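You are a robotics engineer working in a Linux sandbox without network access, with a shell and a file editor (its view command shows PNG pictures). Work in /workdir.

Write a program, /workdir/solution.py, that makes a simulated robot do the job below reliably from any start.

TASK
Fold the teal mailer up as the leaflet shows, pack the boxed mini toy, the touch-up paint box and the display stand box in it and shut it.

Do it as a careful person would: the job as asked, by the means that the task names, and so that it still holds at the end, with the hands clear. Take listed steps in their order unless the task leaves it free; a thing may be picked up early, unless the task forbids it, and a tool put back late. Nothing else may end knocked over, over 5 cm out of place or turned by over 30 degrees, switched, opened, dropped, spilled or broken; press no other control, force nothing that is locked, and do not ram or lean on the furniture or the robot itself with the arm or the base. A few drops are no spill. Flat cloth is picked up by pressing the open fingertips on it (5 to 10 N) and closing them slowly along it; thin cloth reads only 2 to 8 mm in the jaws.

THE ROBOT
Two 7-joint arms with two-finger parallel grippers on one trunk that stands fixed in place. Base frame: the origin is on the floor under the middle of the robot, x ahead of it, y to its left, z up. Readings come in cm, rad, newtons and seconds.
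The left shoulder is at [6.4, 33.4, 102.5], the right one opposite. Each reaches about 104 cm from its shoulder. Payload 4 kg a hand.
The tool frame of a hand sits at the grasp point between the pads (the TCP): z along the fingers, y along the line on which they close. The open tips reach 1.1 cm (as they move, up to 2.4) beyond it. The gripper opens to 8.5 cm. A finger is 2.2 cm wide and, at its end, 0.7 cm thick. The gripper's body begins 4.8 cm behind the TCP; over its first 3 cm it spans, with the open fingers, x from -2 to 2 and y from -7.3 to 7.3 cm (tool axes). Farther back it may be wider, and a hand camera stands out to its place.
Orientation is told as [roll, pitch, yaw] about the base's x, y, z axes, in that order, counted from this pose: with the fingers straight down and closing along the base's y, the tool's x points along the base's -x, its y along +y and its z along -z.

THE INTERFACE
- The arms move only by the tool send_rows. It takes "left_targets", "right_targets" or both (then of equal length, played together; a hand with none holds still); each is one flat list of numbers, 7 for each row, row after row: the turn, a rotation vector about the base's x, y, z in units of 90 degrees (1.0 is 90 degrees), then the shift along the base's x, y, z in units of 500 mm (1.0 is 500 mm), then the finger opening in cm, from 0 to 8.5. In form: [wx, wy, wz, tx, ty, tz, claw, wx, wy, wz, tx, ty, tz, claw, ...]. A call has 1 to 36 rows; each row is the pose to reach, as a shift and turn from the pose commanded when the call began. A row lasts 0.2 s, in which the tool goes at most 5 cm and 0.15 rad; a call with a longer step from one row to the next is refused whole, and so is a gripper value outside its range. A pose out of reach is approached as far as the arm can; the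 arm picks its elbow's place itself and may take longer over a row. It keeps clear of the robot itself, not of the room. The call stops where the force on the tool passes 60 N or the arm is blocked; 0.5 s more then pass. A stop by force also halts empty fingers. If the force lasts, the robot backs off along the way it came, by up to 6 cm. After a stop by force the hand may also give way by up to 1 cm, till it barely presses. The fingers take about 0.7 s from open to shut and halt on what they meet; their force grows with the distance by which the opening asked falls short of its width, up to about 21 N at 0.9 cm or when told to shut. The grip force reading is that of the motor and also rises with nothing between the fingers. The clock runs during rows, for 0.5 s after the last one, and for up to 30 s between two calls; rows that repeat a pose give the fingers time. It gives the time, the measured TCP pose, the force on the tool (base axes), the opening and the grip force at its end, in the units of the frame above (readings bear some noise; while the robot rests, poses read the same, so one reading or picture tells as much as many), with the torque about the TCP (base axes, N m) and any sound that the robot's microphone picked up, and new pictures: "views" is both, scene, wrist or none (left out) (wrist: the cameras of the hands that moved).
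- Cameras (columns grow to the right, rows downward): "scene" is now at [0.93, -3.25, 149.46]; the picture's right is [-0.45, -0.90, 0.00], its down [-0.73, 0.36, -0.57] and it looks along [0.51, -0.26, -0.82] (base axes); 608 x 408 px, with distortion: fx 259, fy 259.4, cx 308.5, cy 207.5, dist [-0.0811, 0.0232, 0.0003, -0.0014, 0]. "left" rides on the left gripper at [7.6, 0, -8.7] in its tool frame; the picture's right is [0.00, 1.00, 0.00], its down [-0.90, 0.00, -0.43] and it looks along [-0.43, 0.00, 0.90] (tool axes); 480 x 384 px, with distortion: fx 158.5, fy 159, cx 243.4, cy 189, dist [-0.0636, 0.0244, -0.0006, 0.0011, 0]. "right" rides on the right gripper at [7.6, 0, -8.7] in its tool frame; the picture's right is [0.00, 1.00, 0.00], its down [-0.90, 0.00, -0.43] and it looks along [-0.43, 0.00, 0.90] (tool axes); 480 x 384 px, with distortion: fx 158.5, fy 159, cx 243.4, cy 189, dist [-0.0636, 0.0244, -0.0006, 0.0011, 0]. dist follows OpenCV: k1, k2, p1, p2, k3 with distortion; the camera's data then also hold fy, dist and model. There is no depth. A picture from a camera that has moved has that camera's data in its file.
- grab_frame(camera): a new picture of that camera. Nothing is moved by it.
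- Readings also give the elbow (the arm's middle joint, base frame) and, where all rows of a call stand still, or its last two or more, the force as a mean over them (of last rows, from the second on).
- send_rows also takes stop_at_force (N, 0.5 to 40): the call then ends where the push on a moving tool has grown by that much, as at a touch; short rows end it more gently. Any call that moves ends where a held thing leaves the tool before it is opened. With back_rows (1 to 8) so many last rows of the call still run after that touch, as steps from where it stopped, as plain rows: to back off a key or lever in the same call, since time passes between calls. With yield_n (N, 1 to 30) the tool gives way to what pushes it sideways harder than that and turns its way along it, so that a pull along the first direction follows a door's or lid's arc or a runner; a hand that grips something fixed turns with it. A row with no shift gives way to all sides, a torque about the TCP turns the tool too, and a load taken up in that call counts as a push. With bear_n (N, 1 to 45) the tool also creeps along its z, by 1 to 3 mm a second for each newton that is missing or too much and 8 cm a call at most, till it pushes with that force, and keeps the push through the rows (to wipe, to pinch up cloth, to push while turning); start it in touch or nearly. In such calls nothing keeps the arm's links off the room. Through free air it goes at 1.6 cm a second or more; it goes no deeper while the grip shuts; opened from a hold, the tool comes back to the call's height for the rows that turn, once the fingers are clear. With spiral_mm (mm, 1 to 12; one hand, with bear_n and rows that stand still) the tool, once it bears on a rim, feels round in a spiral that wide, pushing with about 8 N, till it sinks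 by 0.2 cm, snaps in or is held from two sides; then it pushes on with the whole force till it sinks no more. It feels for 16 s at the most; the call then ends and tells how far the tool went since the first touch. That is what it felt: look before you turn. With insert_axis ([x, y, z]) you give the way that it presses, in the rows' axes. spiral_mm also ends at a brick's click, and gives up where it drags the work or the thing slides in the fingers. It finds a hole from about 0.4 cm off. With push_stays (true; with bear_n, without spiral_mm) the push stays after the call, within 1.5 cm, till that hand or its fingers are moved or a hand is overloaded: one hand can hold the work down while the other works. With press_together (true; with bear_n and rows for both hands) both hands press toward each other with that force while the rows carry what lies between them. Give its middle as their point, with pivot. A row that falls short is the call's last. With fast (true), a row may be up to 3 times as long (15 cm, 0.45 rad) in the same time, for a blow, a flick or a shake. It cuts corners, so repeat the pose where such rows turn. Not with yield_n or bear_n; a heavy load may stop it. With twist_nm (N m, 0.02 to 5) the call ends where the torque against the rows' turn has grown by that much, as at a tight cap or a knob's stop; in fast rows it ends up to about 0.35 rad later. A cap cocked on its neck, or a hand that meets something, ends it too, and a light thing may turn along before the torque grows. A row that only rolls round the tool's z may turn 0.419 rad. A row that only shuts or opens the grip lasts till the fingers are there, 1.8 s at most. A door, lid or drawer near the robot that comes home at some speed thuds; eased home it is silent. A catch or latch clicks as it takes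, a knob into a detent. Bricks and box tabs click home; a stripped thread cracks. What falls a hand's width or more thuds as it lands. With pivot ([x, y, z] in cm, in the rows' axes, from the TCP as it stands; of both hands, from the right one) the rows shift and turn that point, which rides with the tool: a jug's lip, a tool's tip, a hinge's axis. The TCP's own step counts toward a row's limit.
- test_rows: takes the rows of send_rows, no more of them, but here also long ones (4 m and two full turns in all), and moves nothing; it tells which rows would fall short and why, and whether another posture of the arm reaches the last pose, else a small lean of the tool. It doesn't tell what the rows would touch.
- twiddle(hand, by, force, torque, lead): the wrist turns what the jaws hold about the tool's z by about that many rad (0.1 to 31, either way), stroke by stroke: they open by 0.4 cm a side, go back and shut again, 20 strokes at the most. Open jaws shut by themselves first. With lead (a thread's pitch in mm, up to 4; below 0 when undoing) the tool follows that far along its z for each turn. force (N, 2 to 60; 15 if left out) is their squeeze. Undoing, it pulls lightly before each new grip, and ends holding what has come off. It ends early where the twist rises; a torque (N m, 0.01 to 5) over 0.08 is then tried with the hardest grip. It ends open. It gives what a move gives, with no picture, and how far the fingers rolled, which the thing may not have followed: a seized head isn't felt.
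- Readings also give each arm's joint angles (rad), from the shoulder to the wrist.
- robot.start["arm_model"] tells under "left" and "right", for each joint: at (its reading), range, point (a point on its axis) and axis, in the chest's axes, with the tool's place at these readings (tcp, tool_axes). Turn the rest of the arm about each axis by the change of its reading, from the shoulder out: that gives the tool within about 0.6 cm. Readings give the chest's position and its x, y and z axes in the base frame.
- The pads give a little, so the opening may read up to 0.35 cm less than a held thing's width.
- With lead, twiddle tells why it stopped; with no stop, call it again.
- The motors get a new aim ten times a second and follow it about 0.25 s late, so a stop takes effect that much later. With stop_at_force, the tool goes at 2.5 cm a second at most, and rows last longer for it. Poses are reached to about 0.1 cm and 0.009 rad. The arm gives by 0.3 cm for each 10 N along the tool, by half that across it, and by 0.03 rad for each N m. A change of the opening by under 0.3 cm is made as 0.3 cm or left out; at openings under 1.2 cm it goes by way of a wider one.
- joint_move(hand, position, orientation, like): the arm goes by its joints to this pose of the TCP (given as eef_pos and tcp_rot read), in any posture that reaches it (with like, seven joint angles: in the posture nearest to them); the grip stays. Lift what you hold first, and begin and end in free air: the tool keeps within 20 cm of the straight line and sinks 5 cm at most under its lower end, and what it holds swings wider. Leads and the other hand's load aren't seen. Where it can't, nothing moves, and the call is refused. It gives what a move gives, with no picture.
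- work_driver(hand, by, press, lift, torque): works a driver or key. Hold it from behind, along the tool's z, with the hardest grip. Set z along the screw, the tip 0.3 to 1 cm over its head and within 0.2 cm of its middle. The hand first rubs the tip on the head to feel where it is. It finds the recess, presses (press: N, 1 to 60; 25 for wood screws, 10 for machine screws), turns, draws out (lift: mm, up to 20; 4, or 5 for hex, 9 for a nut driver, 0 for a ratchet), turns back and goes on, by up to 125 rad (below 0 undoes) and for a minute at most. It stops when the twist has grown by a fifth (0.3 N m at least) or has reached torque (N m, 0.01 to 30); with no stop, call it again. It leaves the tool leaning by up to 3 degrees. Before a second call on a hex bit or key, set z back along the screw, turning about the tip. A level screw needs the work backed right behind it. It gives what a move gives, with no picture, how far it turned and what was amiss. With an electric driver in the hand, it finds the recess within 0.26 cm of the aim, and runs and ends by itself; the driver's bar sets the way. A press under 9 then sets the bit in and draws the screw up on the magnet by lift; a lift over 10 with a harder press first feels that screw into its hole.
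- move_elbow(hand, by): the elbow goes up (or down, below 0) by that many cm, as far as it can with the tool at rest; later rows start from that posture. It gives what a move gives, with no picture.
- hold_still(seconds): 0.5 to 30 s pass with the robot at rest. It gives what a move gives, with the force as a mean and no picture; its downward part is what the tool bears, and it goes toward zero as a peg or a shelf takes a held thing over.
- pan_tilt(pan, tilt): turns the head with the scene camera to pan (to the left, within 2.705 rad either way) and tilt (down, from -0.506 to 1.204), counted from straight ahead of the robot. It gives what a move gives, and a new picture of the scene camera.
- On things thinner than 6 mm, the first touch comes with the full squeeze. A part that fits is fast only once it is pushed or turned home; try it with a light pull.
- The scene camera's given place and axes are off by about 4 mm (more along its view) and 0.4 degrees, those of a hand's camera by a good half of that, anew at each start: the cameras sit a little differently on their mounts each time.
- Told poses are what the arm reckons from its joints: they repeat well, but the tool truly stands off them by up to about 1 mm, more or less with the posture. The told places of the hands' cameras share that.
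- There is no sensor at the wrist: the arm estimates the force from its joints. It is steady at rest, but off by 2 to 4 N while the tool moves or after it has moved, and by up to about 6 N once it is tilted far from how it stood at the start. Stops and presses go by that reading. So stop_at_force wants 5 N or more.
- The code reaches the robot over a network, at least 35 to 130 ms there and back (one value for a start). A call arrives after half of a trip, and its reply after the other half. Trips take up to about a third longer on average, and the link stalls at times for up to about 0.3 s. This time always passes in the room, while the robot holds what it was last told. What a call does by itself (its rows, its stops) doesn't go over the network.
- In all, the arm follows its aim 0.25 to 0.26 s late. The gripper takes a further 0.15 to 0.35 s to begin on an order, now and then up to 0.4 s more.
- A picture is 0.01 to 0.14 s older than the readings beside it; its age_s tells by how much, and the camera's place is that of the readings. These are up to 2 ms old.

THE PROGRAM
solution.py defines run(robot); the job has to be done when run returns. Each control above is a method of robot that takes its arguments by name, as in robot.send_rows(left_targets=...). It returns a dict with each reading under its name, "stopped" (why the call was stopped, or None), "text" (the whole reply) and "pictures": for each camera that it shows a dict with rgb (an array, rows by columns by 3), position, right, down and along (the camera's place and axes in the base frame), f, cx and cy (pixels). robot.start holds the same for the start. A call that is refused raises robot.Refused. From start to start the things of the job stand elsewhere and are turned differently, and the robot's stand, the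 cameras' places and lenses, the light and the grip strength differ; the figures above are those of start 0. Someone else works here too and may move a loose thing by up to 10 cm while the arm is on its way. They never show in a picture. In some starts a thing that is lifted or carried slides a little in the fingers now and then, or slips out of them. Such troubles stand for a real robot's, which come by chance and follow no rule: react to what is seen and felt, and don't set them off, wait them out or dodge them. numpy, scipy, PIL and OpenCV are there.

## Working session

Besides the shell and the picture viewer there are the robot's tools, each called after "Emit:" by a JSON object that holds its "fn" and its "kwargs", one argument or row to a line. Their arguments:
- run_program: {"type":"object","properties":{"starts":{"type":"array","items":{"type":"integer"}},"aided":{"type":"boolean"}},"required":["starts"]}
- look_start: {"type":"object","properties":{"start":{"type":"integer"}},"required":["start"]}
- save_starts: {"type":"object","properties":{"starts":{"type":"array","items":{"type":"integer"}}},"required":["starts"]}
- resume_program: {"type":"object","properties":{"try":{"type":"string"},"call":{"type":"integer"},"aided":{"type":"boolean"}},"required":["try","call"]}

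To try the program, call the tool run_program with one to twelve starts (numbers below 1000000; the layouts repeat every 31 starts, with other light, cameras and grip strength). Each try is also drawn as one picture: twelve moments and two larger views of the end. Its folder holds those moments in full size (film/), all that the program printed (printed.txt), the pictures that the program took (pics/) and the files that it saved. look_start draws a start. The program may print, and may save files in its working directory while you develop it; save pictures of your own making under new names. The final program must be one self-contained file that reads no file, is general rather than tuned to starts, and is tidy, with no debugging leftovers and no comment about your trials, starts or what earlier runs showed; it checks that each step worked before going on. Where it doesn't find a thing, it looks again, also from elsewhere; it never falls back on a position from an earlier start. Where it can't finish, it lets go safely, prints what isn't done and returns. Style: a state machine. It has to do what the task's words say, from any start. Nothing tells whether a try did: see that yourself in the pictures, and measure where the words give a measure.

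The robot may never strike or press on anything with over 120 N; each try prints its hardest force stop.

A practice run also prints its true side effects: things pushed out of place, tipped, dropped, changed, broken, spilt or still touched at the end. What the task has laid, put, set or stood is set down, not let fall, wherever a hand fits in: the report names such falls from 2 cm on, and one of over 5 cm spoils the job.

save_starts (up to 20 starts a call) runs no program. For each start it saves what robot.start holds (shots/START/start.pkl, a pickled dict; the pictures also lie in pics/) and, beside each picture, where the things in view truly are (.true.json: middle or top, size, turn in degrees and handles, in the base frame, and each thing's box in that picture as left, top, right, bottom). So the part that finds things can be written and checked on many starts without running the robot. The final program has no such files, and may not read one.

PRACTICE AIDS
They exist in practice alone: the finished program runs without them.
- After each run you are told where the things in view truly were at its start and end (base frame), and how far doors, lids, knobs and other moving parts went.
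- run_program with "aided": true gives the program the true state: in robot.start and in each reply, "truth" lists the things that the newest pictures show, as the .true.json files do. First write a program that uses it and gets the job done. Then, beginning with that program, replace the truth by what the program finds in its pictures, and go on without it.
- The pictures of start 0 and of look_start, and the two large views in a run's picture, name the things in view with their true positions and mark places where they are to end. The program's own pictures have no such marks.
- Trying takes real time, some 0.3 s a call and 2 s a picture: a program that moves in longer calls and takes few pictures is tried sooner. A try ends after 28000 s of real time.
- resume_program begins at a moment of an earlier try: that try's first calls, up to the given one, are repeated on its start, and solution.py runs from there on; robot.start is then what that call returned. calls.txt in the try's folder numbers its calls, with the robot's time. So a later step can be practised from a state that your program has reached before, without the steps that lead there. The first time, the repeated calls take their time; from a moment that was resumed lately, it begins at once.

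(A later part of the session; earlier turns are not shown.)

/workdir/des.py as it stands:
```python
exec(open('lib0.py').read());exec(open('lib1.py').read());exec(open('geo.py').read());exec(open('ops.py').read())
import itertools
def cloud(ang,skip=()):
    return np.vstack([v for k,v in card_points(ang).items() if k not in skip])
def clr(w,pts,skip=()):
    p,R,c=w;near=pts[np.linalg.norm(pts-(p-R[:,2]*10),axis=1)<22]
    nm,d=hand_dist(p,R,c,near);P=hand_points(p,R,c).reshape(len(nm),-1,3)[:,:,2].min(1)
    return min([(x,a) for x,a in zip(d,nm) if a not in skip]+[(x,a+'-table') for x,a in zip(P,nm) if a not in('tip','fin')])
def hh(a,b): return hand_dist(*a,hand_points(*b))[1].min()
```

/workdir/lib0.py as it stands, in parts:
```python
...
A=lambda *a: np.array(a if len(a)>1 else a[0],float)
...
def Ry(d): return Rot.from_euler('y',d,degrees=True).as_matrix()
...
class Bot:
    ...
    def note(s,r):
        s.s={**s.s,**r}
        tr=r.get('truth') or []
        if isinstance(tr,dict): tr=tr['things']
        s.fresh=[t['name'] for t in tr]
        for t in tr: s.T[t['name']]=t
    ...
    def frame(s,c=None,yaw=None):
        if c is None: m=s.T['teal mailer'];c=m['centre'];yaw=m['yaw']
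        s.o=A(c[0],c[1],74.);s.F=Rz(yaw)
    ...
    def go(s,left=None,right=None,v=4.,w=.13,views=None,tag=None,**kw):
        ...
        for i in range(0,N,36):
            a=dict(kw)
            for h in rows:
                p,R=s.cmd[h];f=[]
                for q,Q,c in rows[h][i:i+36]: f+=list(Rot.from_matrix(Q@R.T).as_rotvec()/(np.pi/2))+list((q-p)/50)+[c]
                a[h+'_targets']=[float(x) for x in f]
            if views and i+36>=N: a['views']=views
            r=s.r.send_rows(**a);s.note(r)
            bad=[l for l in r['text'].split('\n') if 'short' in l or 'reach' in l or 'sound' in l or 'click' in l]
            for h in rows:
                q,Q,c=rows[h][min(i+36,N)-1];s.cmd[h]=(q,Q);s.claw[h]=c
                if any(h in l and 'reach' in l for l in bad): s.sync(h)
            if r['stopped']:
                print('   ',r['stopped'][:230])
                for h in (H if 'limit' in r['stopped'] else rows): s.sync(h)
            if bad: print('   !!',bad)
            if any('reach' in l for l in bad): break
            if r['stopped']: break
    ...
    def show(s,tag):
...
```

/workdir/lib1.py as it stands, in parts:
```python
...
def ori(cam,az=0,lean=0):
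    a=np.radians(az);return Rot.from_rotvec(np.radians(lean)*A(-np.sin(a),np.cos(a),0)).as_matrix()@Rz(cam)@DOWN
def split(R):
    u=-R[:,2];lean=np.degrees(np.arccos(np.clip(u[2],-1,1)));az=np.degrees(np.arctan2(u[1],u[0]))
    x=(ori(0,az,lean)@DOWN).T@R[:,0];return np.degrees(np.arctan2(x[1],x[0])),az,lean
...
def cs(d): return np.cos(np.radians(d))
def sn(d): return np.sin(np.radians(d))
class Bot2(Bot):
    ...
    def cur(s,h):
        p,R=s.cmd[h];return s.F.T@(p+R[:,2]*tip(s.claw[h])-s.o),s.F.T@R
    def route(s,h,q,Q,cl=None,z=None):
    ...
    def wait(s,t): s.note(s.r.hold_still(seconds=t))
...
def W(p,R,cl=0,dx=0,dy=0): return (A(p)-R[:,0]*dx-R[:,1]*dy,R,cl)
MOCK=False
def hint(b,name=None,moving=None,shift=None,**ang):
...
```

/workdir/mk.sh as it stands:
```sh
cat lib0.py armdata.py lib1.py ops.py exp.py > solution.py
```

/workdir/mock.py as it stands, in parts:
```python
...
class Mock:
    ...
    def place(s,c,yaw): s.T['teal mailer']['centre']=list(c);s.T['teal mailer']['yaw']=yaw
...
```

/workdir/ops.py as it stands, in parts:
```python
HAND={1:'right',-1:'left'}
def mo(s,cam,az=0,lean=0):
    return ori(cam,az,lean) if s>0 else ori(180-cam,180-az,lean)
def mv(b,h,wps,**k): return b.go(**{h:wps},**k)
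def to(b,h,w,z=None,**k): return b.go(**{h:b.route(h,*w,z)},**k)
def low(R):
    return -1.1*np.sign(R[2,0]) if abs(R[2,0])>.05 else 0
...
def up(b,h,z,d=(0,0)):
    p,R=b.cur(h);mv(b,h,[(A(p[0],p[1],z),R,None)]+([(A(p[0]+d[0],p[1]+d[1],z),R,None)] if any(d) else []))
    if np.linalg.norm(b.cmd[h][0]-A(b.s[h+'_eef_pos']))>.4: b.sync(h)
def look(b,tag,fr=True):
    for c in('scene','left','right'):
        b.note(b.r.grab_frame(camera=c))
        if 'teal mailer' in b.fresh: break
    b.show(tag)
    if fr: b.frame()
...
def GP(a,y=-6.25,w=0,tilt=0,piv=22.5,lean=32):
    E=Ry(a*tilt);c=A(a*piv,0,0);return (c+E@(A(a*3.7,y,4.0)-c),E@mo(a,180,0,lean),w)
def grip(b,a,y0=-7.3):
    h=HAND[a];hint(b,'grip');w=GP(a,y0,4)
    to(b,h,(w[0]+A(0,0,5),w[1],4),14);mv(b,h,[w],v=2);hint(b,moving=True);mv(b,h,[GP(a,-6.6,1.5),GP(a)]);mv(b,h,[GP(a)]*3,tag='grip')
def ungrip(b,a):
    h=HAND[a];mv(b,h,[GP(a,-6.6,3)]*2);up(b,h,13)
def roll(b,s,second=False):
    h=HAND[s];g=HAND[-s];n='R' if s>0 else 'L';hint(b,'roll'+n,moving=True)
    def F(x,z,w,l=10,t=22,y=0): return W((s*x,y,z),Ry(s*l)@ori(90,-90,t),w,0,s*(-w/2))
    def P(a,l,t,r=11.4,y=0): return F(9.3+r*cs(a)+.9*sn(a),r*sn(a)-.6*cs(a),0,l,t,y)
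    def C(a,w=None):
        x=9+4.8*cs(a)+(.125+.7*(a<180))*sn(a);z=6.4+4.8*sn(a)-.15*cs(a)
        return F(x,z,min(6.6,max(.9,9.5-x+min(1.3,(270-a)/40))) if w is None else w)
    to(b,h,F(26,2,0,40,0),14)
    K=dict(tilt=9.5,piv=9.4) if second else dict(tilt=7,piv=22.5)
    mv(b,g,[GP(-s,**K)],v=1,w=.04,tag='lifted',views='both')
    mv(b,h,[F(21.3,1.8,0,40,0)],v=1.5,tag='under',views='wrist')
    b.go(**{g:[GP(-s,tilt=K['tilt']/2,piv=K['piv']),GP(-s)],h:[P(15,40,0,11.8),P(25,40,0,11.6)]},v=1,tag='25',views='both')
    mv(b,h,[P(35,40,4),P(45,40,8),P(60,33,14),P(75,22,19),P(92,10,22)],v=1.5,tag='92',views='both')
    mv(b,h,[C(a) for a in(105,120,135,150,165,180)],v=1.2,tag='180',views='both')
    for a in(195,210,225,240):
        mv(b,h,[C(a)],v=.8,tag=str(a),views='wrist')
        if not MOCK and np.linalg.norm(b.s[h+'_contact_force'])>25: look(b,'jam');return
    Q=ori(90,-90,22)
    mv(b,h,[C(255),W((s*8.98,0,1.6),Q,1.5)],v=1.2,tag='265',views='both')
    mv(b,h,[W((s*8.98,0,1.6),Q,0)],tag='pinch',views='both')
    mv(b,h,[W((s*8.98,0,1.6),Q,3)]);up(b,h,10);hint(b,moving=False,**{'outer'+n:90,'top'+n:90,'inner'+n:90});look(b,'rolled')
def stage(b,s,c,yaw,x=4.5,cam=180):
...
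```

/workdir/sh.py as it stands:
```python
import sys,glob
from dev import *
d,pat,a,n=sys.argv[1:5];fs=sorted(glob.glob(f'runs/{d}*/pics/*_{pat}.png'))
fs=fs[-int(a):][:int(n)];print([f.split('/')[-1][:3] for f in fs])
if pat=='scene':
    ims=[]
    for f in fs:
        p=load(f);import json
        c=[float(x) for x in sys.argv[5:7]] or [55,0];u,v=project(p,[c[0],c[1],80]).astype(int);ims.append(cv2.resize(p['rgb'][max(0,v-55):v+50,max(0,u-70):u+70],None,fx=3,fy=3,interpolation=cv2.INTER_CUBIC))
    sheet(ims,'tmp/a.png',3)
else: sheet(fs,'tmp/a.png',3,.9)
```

View /workdir/tmp/a.png

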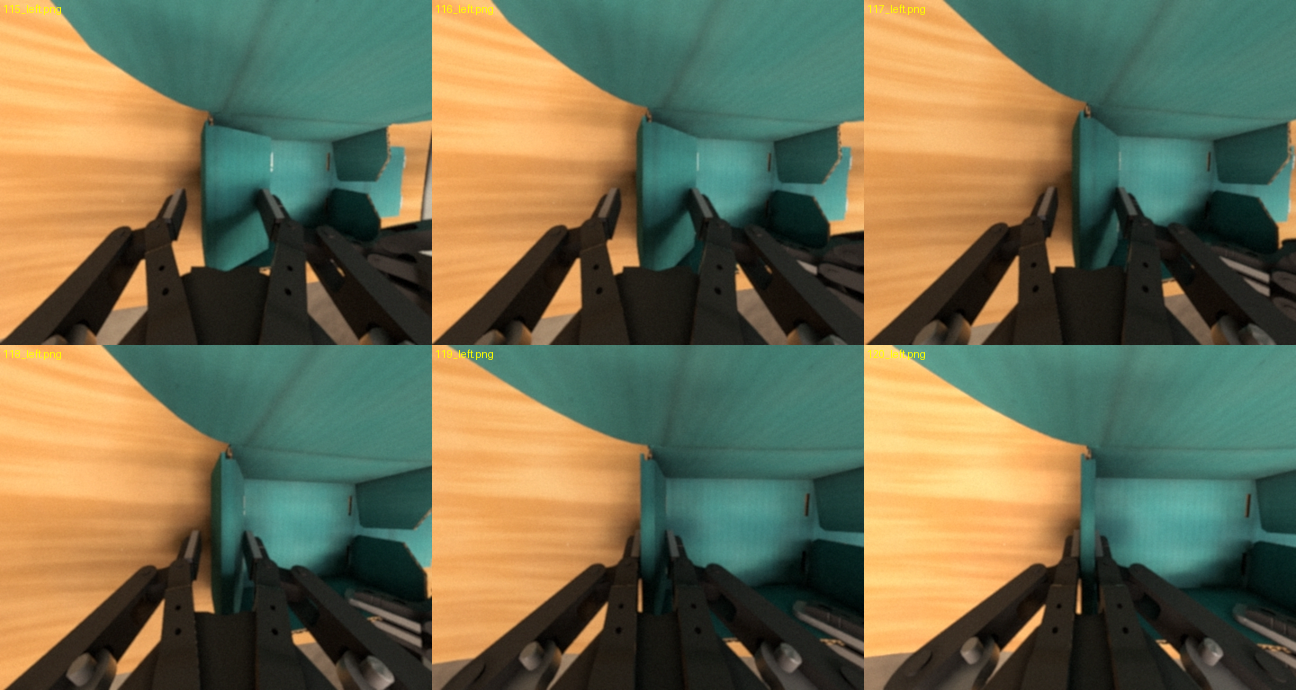

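```bash
cd /workdir
python3 - <<'EOF'
s=open('lib0.py').read()
s=s.replace("""            bad=[l for l in r['text'].split('\\n') if 'short' in l or 'reach' in l or 'sound' in l or 'click' in l]""","""            bad=[l for l in r['text'].split('\\n') if l and not l.startswith(('time_s','left_','right_','chest','head pan','stopped','picture','truth'))]""")
open('lib0.py','w').write(s)
s=open('ops.py').read()
s+='''
def seat(b,s):
    h=HAND[s];Q=ori(90,-90,22);hint(b,'seat')
    P=lambda z:W((s*8.95,0,z),Q,0,low(Q))
    to(b,h,P(7.5),10);hint(b,moving=True)
    for z in(6.2,5.6): mv(b,h,[P(z)],v=.5,tag=f'seat{z}',views='wrist')
    mv(b,h,[P(10)],tag='off',views='both');hint(b,moving=False)
'''
s=s.replace("mv(b,h,[W((s*8.98,0,1.6),Q,3)]);up","mv(b,h,[W((s*8.98,0,2),Q,3)]);up").replace("W((s*8.98,0,1.6)","W((s*8.98,0,2.)")
s=s.replace("""    for a in(195,210,225,240):
        mv(b,h,[C(a)],v=.8,tag=str(a),views='wrist')
        if not MOCK and np.linalg.norm(b.s[h+'_contact_force'])>25: look(b,'jam');return
""","""    mv(b,h,[C(a) for a in(195,210,225,240)],v=.8,tag='240',views='wrist')
""")
open('ops.py','w').write(s)
EOF
cat > exp.py <<'EOF'
def run(robot):
    b=Bot2(robot)
    if MOCK: robot.place((55.2,0,74),-88);b.frame();b.go(left=b.route('left',(-9,0,10),ori(90,-90,22),0,25),right=b.route('right',*GP(1),25));hint(b,front=90,back=84,frontearL=90,frontearR=85,backearL=90,backearR=85,outerL=90,topL=90,innerL=90)
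    else: b.F=np.eye(3);b.o=A(0,0,74);look(b,'start');b.claw['right']=0
    seat(b,-1);up(b,'left',13,(-12,0));ungrip(b,1);up(b,'right',14,(18,0));look(b,'free')
    grip(b,-1,-6.6);roll(b,1,True);seat(b,1);ungrip(b,-1);look(b,'end')
EOF
sh mk.sh; python3 mock.py 21
```

```text
(no output)
```

Emit:
{"fn": "resume_program", "kwargs": {
  "try": "runs/031_start21",
  "call": 100,
  "aided": true
}}

```text
start 21: the program ran to its end; ended at 303 s after 33 calls; force stops 0; side effects: none; picture: runs/032_start21/film.png
truly, at the start (base frame, cm): teal mailer middle [55.5, 1.6, 74.1], turned -72.0 degrees; boxed mini toy middle [82.6, 28.8, 75.3], turned -33.0 degrees; teal mailer inside top [55.9, 1.7, 74.3], turned -72.0 degrees; touch-up paint box middle [80.9, -13.9, 74.9], turned -131.0 degrees; display stand box middle [72.6, -19.1, 74.8], turned 2.0 degrees; teal mailer right front ear middle [50.4, -12.4, 74.1], turned to -0.0 degrees (shut 90.0, open 0.0); teal mailer right inner wall middle [61.4, -16.9, 74.1], turned to 0.0 degrees (shut 90.0, open 0.0); teal mailer right wall top middle [60.4, -13.6, 74.1], turned to 0.0 degrees (shut 90.0, open 0.0); teal mailer right outer wall middle [59.3, -10.3, 74.1], turned to 0.0 degrees (shut 90.0, open 0.0); teal mailer front wall middle [46.7, -1.2, 74.1], turned to 0.0 degrees (shut 90.0, open 0.0); teal mailer left front ear middle [43.2, 10.0, 74.1], turned to -0.0 degrees (shut 90.0, open 0.0); teal mailer left inner wall middle [49.6, 20.1, 74.1], turned to 0.0 degrees (shut 90.0, open 0.0); teal mailer right back ear middle [67.8, -6.8, 74.1], turned to 0.0 degrees (shut 90.0, open 0.0); teal mailer left wall top middle [50.6, 16.8, 74.1], turned to 0.0 degrees (shut 90.0, open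 0.0); teal mailer left outer wall middle [51.7, 13.5, 74.1], turned to 0.0 degrees (shut 90.0, open 0.0); teal mailer left back ear middle [60.7, 15.6, 74.1], turned to 0.0 degrees (shut 90.0, open 0.0)
truly, at the end (base frame, cm): teal mailer middle [55.2, -0.1, 74.1], turned -88.0 degrees; teal mailer inside top [55.6, -0.1, 74.3], turned -88.0 degrees; touch-up paint box middle [80.9, -13.9, 74.9], turned -131.0 degrees; display stand box middle [72.6, -19.1, 74.8], turned 2.0 degrees; teal mailer right inner wall middle [55.6, -11.0, 81.4], turned to 38.9 degrees (shut 90.0, open 0.0); teal mailer right lid wing middle [62.0, -10.4, 86.5], turned to 1.4 degrees (shut 90.0, open 0.0); teal mailer right wall top middle [55.7, -13.5, 79.2], turned to 54.4 degrees (shut 90.0, open 0.0); teal mailer right back ear middle [59.0, -9.2, 77.3], turned to 85.4 degrees (shut 90.0, open 0.0); teal mailer right front ear middle [52.1, -9.4, 77.2], turned to 86.6 degrees (shut 90.0, open 0.0); teal mailer right outer wall middle [55.6, -11.5, 76.5], turned to 48.1 degrees (shut 90.0, open 0.0); teal mailer lid middle [61.6, 0.1, 86.4], turned to 0.6 degrees (shut 90.0, open 0.0); teal mailer left wall top middle [54.8, 8.9, 80.5], turned to 81.4 degrees (shut 90.0, open 0.0); teal mailer front wall middle [49.0, -0.3, 77.3], turned to 89.8 degrees (shut 90.0, open 0.0); teal mailer left front ear middle [51.4, 8.8, 77.2], turned to 89.5 degrees (shut 90.0, open 0.0); teal mailer left inner wall middle [54.8, 8.5, 77.5], turned to 97.9 degrees (shut 90.0, open 0.0); teal mailer tuck flap middle [61.8, 0.2, 95.2], turned to -0.0 degrees (shut 90.0, open 0.0)
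truly, parts that move: teal mailer right front ear turns from 90 (shut) to 0 (open) degrees: -0 at the start, -0.5 to 146.4 on the way, 86.6 at the end; teal mailer right inner wall turns from 90 (shut) to 0 (open) degrees: 0 at the start, 0 to 77.6 on the way, 38.9 at the end; teal mailer right wall top turns from 90 (shut) to 0 (open) degrees: 0 at the start, -0.2 to 99.3 on the way, 54.4 at the end; teal mailer right outer wall turns from 90 (shut) to 0 (open) degrees: 0 at the start, 0 to 90.4 on the way, 48.1 at the end; teal mailer front wall turns from 90 (shut) to 0 (open) degrees: 0 at the start, 0 to 90.2 on the way, 89.8 at the end; teal mailer left front ear turns from 90 (shut) to 0 (open) degrees: -0 at the start, -0.5 to 146.5 on the way, 89.5 at the end; teal mailer left inner wall turns from 90 (shut) to 0 (open) degrees: 0 at the start, 0 to 109.3 on the way, 97.9 at the end; teal mailer right back ear turns from 90 (shut) to 0 (open) degrees: 0 at the start, -22.1 to 146.9 on the way, 85.4 at the end
t the tool's z of: [4.014, -3.665]"]
   !! ["left joints allow a turn about the tool's z of: [2.793, -5.585]"]
[279.5] lifted: l(-4.37 -6.27 4.97)F(-0 1 0)w0.3  | M[0.  0.  1.7] yaw-88.0 t9
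   !! ["right joints allow a turn about the tool's z of: [4.014, -3.665]"]
[281.0] under: r(21.38 0.08 1.65)F(-1 -0 1)w0.0   | M[-0.1  0.   1.7] yaw-88.0 t9
   !! ["left joints allow a turn about the tool's z of: [2.793, -5.411]", "right joints allow a turn about the tool's z of: [4.014, -3.84]"]
[282.4] 25: l(-3.68 -6.23 4.15)F(-3 -2 3)w0.3 r(20.23 0.07 4.27)F(1 0 0)w0.0  RIW=7 ROW=22 RWT=8 | M[0.1 0.1 0.3] yaw-88.0 t0
   !! ["right joints allow a turn about the tool's z of: [3.665, -4.538]"]
[285.8] 92: r(9.82 0.13 11.44)F(1 -1 -0)w0.0  RFE=89 ROW=88 | M[0.1 0.1 0.2] yaw-88.0 t0
   !! ["right joints allow a turn about the tool's z of: [3.665, -4.712]"]
[288.6] 180: r(7.46 0.07 5.97)F(1 -0 2)w6.7  RBE=90 RIW=12 ROW=90 RWT=83 | M[0.  0.1 0.2] yaw-88.0 t0
   !! ["right joints allow a turn about the tool's z of: [3.84, -4.887]"]
[290.6] 240: r(8.41 0.15 2.05)F(-0 0 1)w3.8  RIW=54 RWT=99 | M[0.1 0.1 0.2] yaw-88.0 t0
   !! ["right joints allow a turn about the tool's z of: [3.665, -4.712]"]
[291.9] 265: r(8.65 0.01 2.13)F(-4 -1 3)w2.5  RIW=64 RWT=98 | M[ 0.4 -0.   0.2] yaw-88.0 t0
   !! ["right joints allow a turn about the tool's z of: [3.665, -4.712]"]
[292.7] pinch: r(8.66 0.01 2.13)F(-4 -1 3)w2.5   | M[ 0.4 -0.   0.2] yaw-88.0 t0
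   !! ["right joints allow a turn about the tool's z of: [3.665, -4.712]"]
   !! ["right joints allow a turn about the tool's z of: [3.491, -4.538]"]
[295.8] rolled: r(9.07 0.05 9.90)F(1 -1 -1)w3.0  RBE=85 RFE=87 RIW=39 ROW=50 RWT=54 | M[ 0.1 -0.   0.2] yaw-88.0 t0
   !! ["right joints allow a turn about the tool's z of: [3.491, -4.538]"]
   !! ["right joints allow a turn about the tool's z of: [3.491, -4.538]"]
[298.6] seat6.2: r(8.98 1.14 6.91)F(1 -1 6)w0.0  RIW=49 ROW=48 RWT=70 | M[0.  0.1 0.2] yaw-88.0 t0
   !! ["right joints allow a turn about the tool's z of: [3.491, -4.538]"]
[299.7] seat5.6: r(8.95 1.15 6.87)F(3 -5 16)w0.0   | M[0.  0.1 0.2] yaw-88.0 t0
   !! ["right joints allow a turn about the tool's z of: [3.491, -4.538]"]
[300.7] off: r(9.05 1.06 10.33)F(1 -0 -0)w0.0  RIW=39 RWT=54 | M[0.  0.  0.2] yaw-88.0 t0
   !! ["left joints allow a turn about the tool's z of: [2.793, -5.411]"]
   !! ["left joints allow a turn about the tool's z of: [2.793, -5.236]"]
[303.3] end: l(-3.69 -6.59 13.10)F(0 -1 3)w3.0  | M[0.  0.  0.1] yaw-88.0 t0
```

```bash
cd /workdir && grep -v "joints allow" runs/032_start21/printed.txt | cut -c1-170 | head -9; grep "!!" runs/032_start21/printed.txt | sed 's/"\(left\|right\) joints allow[^"]*"//g' | sort | uniq -c; sed -i "s/if l and not l.startswith/if l and 'joints allow' not in l and not l.startswith/" lib0.py; tail -22 runs/032_start21/calls.txt | tr '\n' ';'; python3 sh.py 032 right 7 6
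```

```text
[250.6] start: l(54.98 9.15 10.00)F(0 -0 4)w3.0 r(49.18 -3.78 4.04)F(1 1 4)w0.3  FW=90 LBE=90 LFE=90 LIW=107 LLW=5 LOW=90 LWT=72 RBE=85 RFE=85 | M[55.2  0.1  0.1] yaw-87.
[254.1] seat6.2: l(-8.84 1.04 6.88)F(2 -2 5)w0.0 BW=84 LIW=102 LWT=78 | M[0.  0.  0.1] yaw-87.0 t0
[255.2] seat5.6: l(-8.74 1.03 6.86)F(1 -6 16)w0.0 BW=86 LIW=98 LWT=81 | M[0.  0.  0.1] yaw-87.0 t0
[256.2] off: l(-8.93 1.03 10.46)F(-0 -2 1)w0.0 BW=88 | M[0.  0.  0.1] yaw-87.0 t0
[263.3] free: r(21.72 -6.56 13.90)F(0 -0 -1)w3.0   | M[ 0.1 -0.   0.1] yaw-88.0 t0
[272.7] grip: l(-3.63 -6.27 4.04)F(-1 -1 1)w0.3  | M[ 0.1 -0.   0.2] yaw-88.0 t0
[279.5] lifted: l(-4.37 -6.27 4.97)F(-0 1 0)w0.3  | M[0.  0.  1.7] yaw-88.0 t9
[281.0] under: r(21.38 0.08 1.65)F(-1 -0 1)w0.0   | M[-0.1  0.   1.7] yaw-88.0 t9
[282.4] 25: l(-3.68 -6.23 4.15)F(-3 -2 3)w0.3 r(20.23 0.07 4.27)F(1 0 0)w0.0  RIW=7 ROW=22 RWT=8 | M[0.1 0.1 0.3] yaw-88.0 t0
      1    !! [, 'heard: click, click']
      1    !! [, ]
     27    !! []
112 269.7 s send_rows;113 271.5 s send_rows;114 272.7 s send_rows;115 277.9 s send_rows;116 279.5 s send_rows;117 281.0 s send_rows;118 282.4 s send_rows;119 285.8 s send_rows;120 288.6 s send_rows;121 290.6 s send_rows;122 291.9 s send_rows;123 292.7 s send_rows;124 294.6 s send_rows;125 295.8 s send_rows;126 296.0 s grab_frame;127 297.4 s send_rows;128 298.6 s send_rows;129 299.7 s send_rows;130 300.7 s send_rows;131 301.9 s send_rows;132 303.3 s send_rows;133 303.4 s grab_frame;['154', '155', '156', '157', '162', '163']
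```

View /workdir/tmp/a.png

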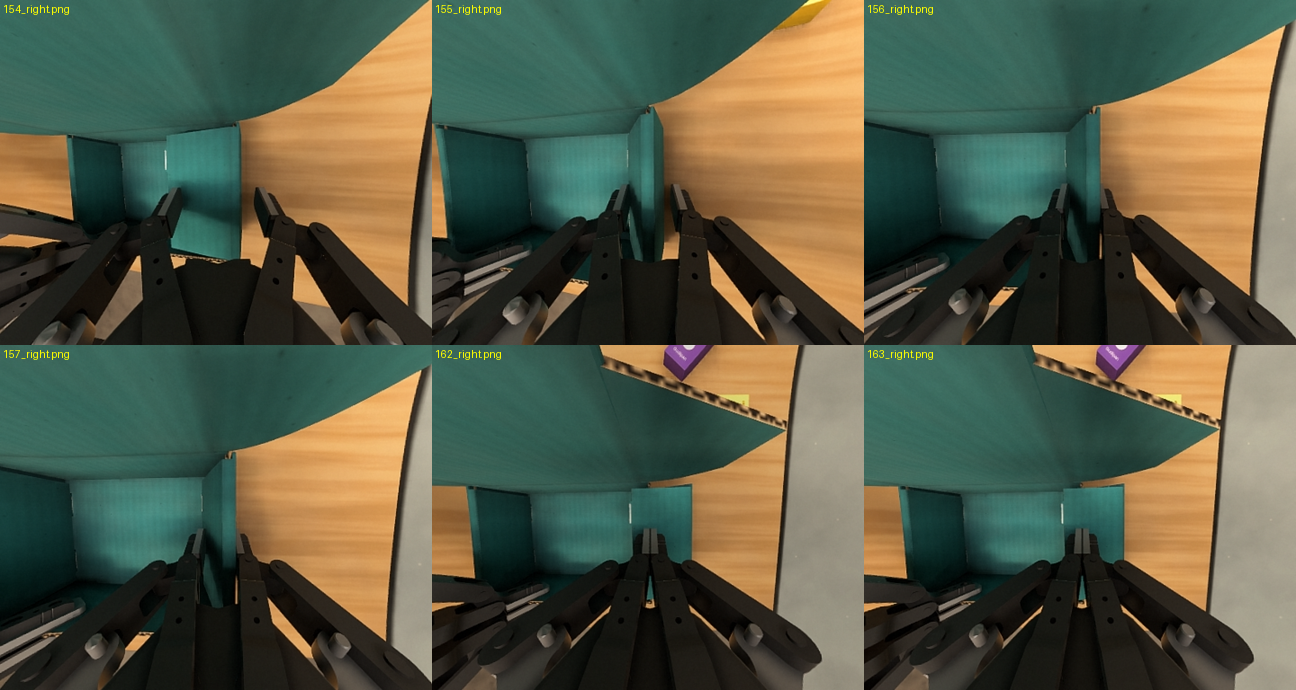

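```bash
cd /workdir
cat > exp.py <<'EOF'
def run(robot):
    b=Bot2(robot)
    b.F=np.eye(3);b.o=A(0,0,74);b.frame((55.2,-0.0),-88);b.claw['right']=0;b.claw['left']=0
    for i in range(3):
        b.wait(2.5);b.note(robot.grab_frame(camera='right'));b.show('wait');print(b.s['right_gripper_force'])
    p,R=b.cur('right')
    for t in(8,16,0,16,0):
        mv(b,'right',[(p,Ry(t)@R,0)]*3,w=.06,tag=f't{t}',views='wrist')
    for z in(.6,0):
        mv(b,'right',[(p+A(0,0,z),R,0)]*3,v=.3,tag=f'z{z}',views='wrist')
EOF
sh mk.sh
```

```text
(no output)
```

Emit:
{"fn": "resume_program", "kwargs": {
  "try": "runs/032_start21",
  "call": 123,
  "aided": true
}}

```text
start 21: the program ran to its end; ended at 315 s after 13 calls; force stops 0; side effects: mailer front is still touched; mailer right side is still touched; mailer right inner is still touched; picture: runs/033_start21/film.png
truly, at the start (base frame, cm): teal mailer middle [55.5, 1.6, 74.1], turned -72.0 degrees; boxed mini toy middle [82.6, 28.8, 75.3], turned -33.0 degrees; teal mailer inside top [55.9, 1.7, 74.3], turned -72.0 degrees; touch-up paint box middle [80.9, -13.9, 74.9], turned -131.0 degrees; display stand box middle [72.6, -19.1, 74.8], turned 2.0 degrees; teal mailer right front ear middle [50.4, -12.4, 74.1], turned to -0.0 degrees (shut 90.0, open 0.0); teal mailer right inner wall middle [61.4, -16.9, 74.1], turned to 0.0 degrees (shut 90.0, open 0.0); teal mailer right wall top middle [60.4, -13.6, 74.1], turned to 0.0 degrees (shut 90.0, open 0.0); teal mailer right outer wall middle [59.3, -10.3, 74.1], turned to 0.0 degrees (shut 90.0, open 0.0); teal mailer front wall middle [46.7, -1.2, 74.1], turned to 0.0 degrees (shut 90.0, open 0.0); teal mailer left front ear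 middle [43.2, 10.0, 74.1], turned to -0.0 degrees (shut 90.0, open 0.0); teal mailer left inner wall middle [49.6, 20.1, 74.1], turned to 0.0 degrees (shut 90.0, open 0.0); teal mailer right back ear middle [67.8, -6.8, 74.1], turned to 0.0 degrees (shut 90.0, open 0.0); teal mailer left wall top middle [50.6, 16.8, 74.1], turned to 0.0 degrees (shut 90.0, open 0.0); teal mailer left outer wall middle [51.7, 13.5, 74.1], turned to 0.0 degrees (shut 90.0, open 0.0); teal mailer left back ear middle [60.7, 15.6, 74.1], turned to 0.0 degrees (shut 90.0, open 0.0)
truly, at the end (base frame, cm): teal mailer middle [55.3, 0.0, 74.2], turned -88.0 degrees; boxed mini toy middle [82.6, 28.8, 75.3], turned -33.0 degrees; teal mailer inside top [55.7, 0.0, 74.4], turned -88.0 degrees; touch-up paint box middle [80.9, -13.9, 74.9], turned -131.0 degrees; teal mailer right inner wall middle [55.6, -8.7, 77.5], turned to 101.2 degrees (shut 90.0, open 0.0); teal mailer right outer wall middle [55.6, -9.4, 77.3], turned to 89.9 degrees (shut 90.0, open 0.0); teal mailer right wall top middle [55.6, -9.0, 80.5], turned to 79.1 degrees (shut 90.0, open 0.0); teal mailer right front ear middle [52.2, -9.2, 77.2], turned to 89.6 degrees (shut 90.0, open 0.0); teal mailer right back ear middle [59.0, -8.9, 77.2], turned to 89.6 degrees (shut 90.0, open 0.0); teal mailer left front ear middle [51.5, 8.8, 77.3], turned to 89.5 degrees (shut 90.0, open 0.0); teal mailer front wall middle [49.1, -0.3, 77.3], turned to 89.9 degrees (shut 90.0, open 0.0); teal mailer left wall top middle [54.9, 9.0, 80.6], turned to 81.4 degrees (shut 90.0, open 0.0); teal mailer left inner wall middle [55.0, 8.6, 77.5], turned to 97.9 degrees (shut 90.0, open 0.0); teal mailer left outer wall middle [54.9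, 9.3, 77.4], turned to 89.6 degrees (shut 90.0, open 0.0); teal mailer left back ear middle [58.4, 9.1, 77.3], turned to 89.5 degrees (shut 90.0, open 0.0); teal mailer right lid wing middle [61.9, -10.4, 86.6], turned to 1.4 degrees (shut 90.0, open 0.0)
truly, parts that move: teal mailer right front ear turns from 90 (shut) to 0 (open) degrees: -0 at the start, -0 to 90 on the way, 89.6 at the end; teal mailer right inner wall turns from 90 (shut) to 0 (open) degrees: 0 at the start, 0 to 108.8 on the way, 101.2 at the end; teal mailer right wall top turns from 90 (shut) to 0 (open) degrees: 0 at the start, 0 to 99.3 on the way, 79.1 at the end; teal mailer right outer wall turns from 90 (shut) to 0 (open) degrees: 0 at the start, 0 to 90.4 on the way, 89.9 at the end; teal mailer front wall turns from 90 (shut) to 0 (open) degrees: 0 at the start, 0 to 90.1 on the way, 89.9 at the end; teal mailer left front ear turns from 90 (shut) to 0 (open) degrees: -0 at the start, -0 to 90 on the way, 89.5 at the end; teal mailer left inner wall turns from 90 (shut) to 0 (open) degrees: 0 at the start, 0 to 106.9 on the way, 97.9 at the end; teal mailer right back ear turns from 90 (shut) to 0 (open) degrees: 0 at the start, 0 to 90 on the way, 89.6 at the end
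[295.9] wait: l(-3.40 -6.26 4.09)F(2 -0 0)w0.3 r(8.64 0.05 2.15)F(-3 -2 3)w2.5  BW=88 FW=90 LBE=90 LFE=90 LIW=98 LOW=90 LWT=81 RBE=90 RFE=90 RIW=70 ROW=89 RWT=93 | M[ 0.4 -0.   0.2] yaw-88.0 t0
22.8
[299.1] wait: l(-3.53 -6.23 4.08)F(0 -1 0)w0.3 r(8.89 0.08 2.17)F(1 -1 6)w1.7  RIW=100 RWT=73 | M[ 0.2 -0.   0.2] yaw-88.0 t0
23.2
[302.4] wait: l(-3.67 -6.20 4.07)F(-2 -1 -0)w0.3 r(9.08 0.09 2.14)F(2 -2 5)w0.9  RIW=108 | M[0.1 0.1 0.2] yaw-88.0 t0
21.2
[304.1] t8: r(9.05 0.10 2.11)F(-1 0 6)w1.2  RWT=71 | M[0.1 0.1 0.4] yaw-88.0 t2
[305.8] t16: r(8.91 0.09 2.12)F(-6 -0 4)w1.8  RWT=68 | M[0.2 0.2 0.5] yaw-89.0 t2
   !! ['heard: click, click']
[307.8] t0: r(9.10 0.06 1.95)F(1 1 0)w0.9  RIW=99 RWT=81 | M[ 0.1 -0.   0.2] yaw-88.0 t0
[310.3] t16: r(8.86 0.09 2.01)F(-3 1 0)w1.8  RWT=79 | M[0.1 0.1 0.5] yaw-89.0 t2
[312.4] t0: r(9.03 0.07 1.91)F(2 -0 -0)w0.9  RIW=101 | M[0.  0.  0.3] yaw-88.0 t1
[313.8] z0.6: r(9.07 0.18 2.37)F(2 -1 -5)w0.9   | M[0.1 0.2 0.5] yaw-88.0 t1
[315.3] z0: r(9.01 0.13 1.92)F(1 -2 -0)w0.9   | M[0.  0.1 0.2] yaw-88.0 t0
```

```bash
cd /workdir
tail -1 runs/033_start21/calls.txt
cat > t.py <<'EOF'
exec(open('des.py').read())
box=dict(front=90,back=88,**{k+n:90 for k in('frontear','backear','outer','top','inner') for n in'LR'})
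A_=GP(-1,lean=40)
fs=[-15,0,30,60,90,115,138]
C={f:cloud(dict(box,wingR=max(0,f+12))) for f in fs}
for f in fs:
    res=[]
    p=A(8.2+4.3*cs(f),6.55-4.3*sn(f),11.3)
    for cam in(90,120,150,180):
        for az in(0,-20,-40,-60):
            for l in(35,45,55,65):
                w=(p,mo(1,cam,az,l),0);d,n=clr(w,C[f],('tip',));res.append((round(min(d,1.)-l/100,2),round(d,1),n,cam,az,l))
    res.sort(reverse=True);print(f,[(*r[1:],) for r in res[:5]].__repr__().replace('np.float64',''))
EOF
python3 t.py
```

```text
136 315.3 s send_rows
-15 [((-0.1), 'fin', 90, 0, 45), ((-0.2), 'k1', 90, 0, 35), ((-0.0), 'fin', 90, 0, 55), ((-0.3), 'fin', 180, 0, 35), ((-0.0), 'fin', 90, 0, 65)]
0 [((-0.2), 'fin', 90, 0, 35), ((-0.2), 'fin', 90, 0, 45), ((-0.1), 'fin', 90, 0, 55), ((-0.4), 'fin', 180, 0, 35), ((-0.4), 'fin', 150, 0, 35)]
30 [((0.0), 'fin', 150, 0, 35), ((0.3), 'fin', 90, 0, 65), ((0.1), 'fin', 150, 0, 45), ((0.2), 'fin', 150, 0, 55), ((0.3), 'fin', 150, 0, 65)]
60 [((0.8), 'fin', 120, 0, 65), ((0.6), 'fin', 120, 0, 55), ((0.7), 'fin', 180, 0, 65), ((0.7), 'fin', 150, 0, 65), ((0.6), 'fin', 90, 0, 65)]
90 [((1.0), 'fin', 180, -20, 65), ((1.0), 'fin', 150, 0, 65), ((1.0), 'fin', 90, -20, 65), ((0.8), 'fin', 180, -20, 55), ((0.8), 'fin', 120, -20, 65)]
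115 [((1.1), 'fin', 150, -40, 65), ((1.0), 'fin', 120, -20, 65), ((1.0), 'fin', 120, -40, 65), ((0.8), 'fin', 150, -40, 55), ((0.9), 'fin', 180, -40, 65)]
138 [((1.1), 'fin', 120, -60, 65), ((0.9), 'fin', 120, -60, 55), ((0.9), 'fin', 180, -60, 65), ((0.9), 'fin', 150, -60, 65), ((0.9), 'fin', 90, -60, 65)]
```

```bash
cd /workdir && ls && wc -l *.py
```

```text
armdata.py
des.py
dev.py
exp.py
geo.py
lib0.py
lib1.py
mk.sh
mock.py
ops.py
pics
runs
sh.py
shots
solution.py
start0
t.py
tmp
    1 armdata.py
    9 des.py
   36 dev.py
   10 exp.py
   60 geo.py
  126 lib0.py
   46 lib1.py
   52 mock.py
  107 ops.py
   11 sh.py
  290 solution.py
   13 t.py
  761 total
```

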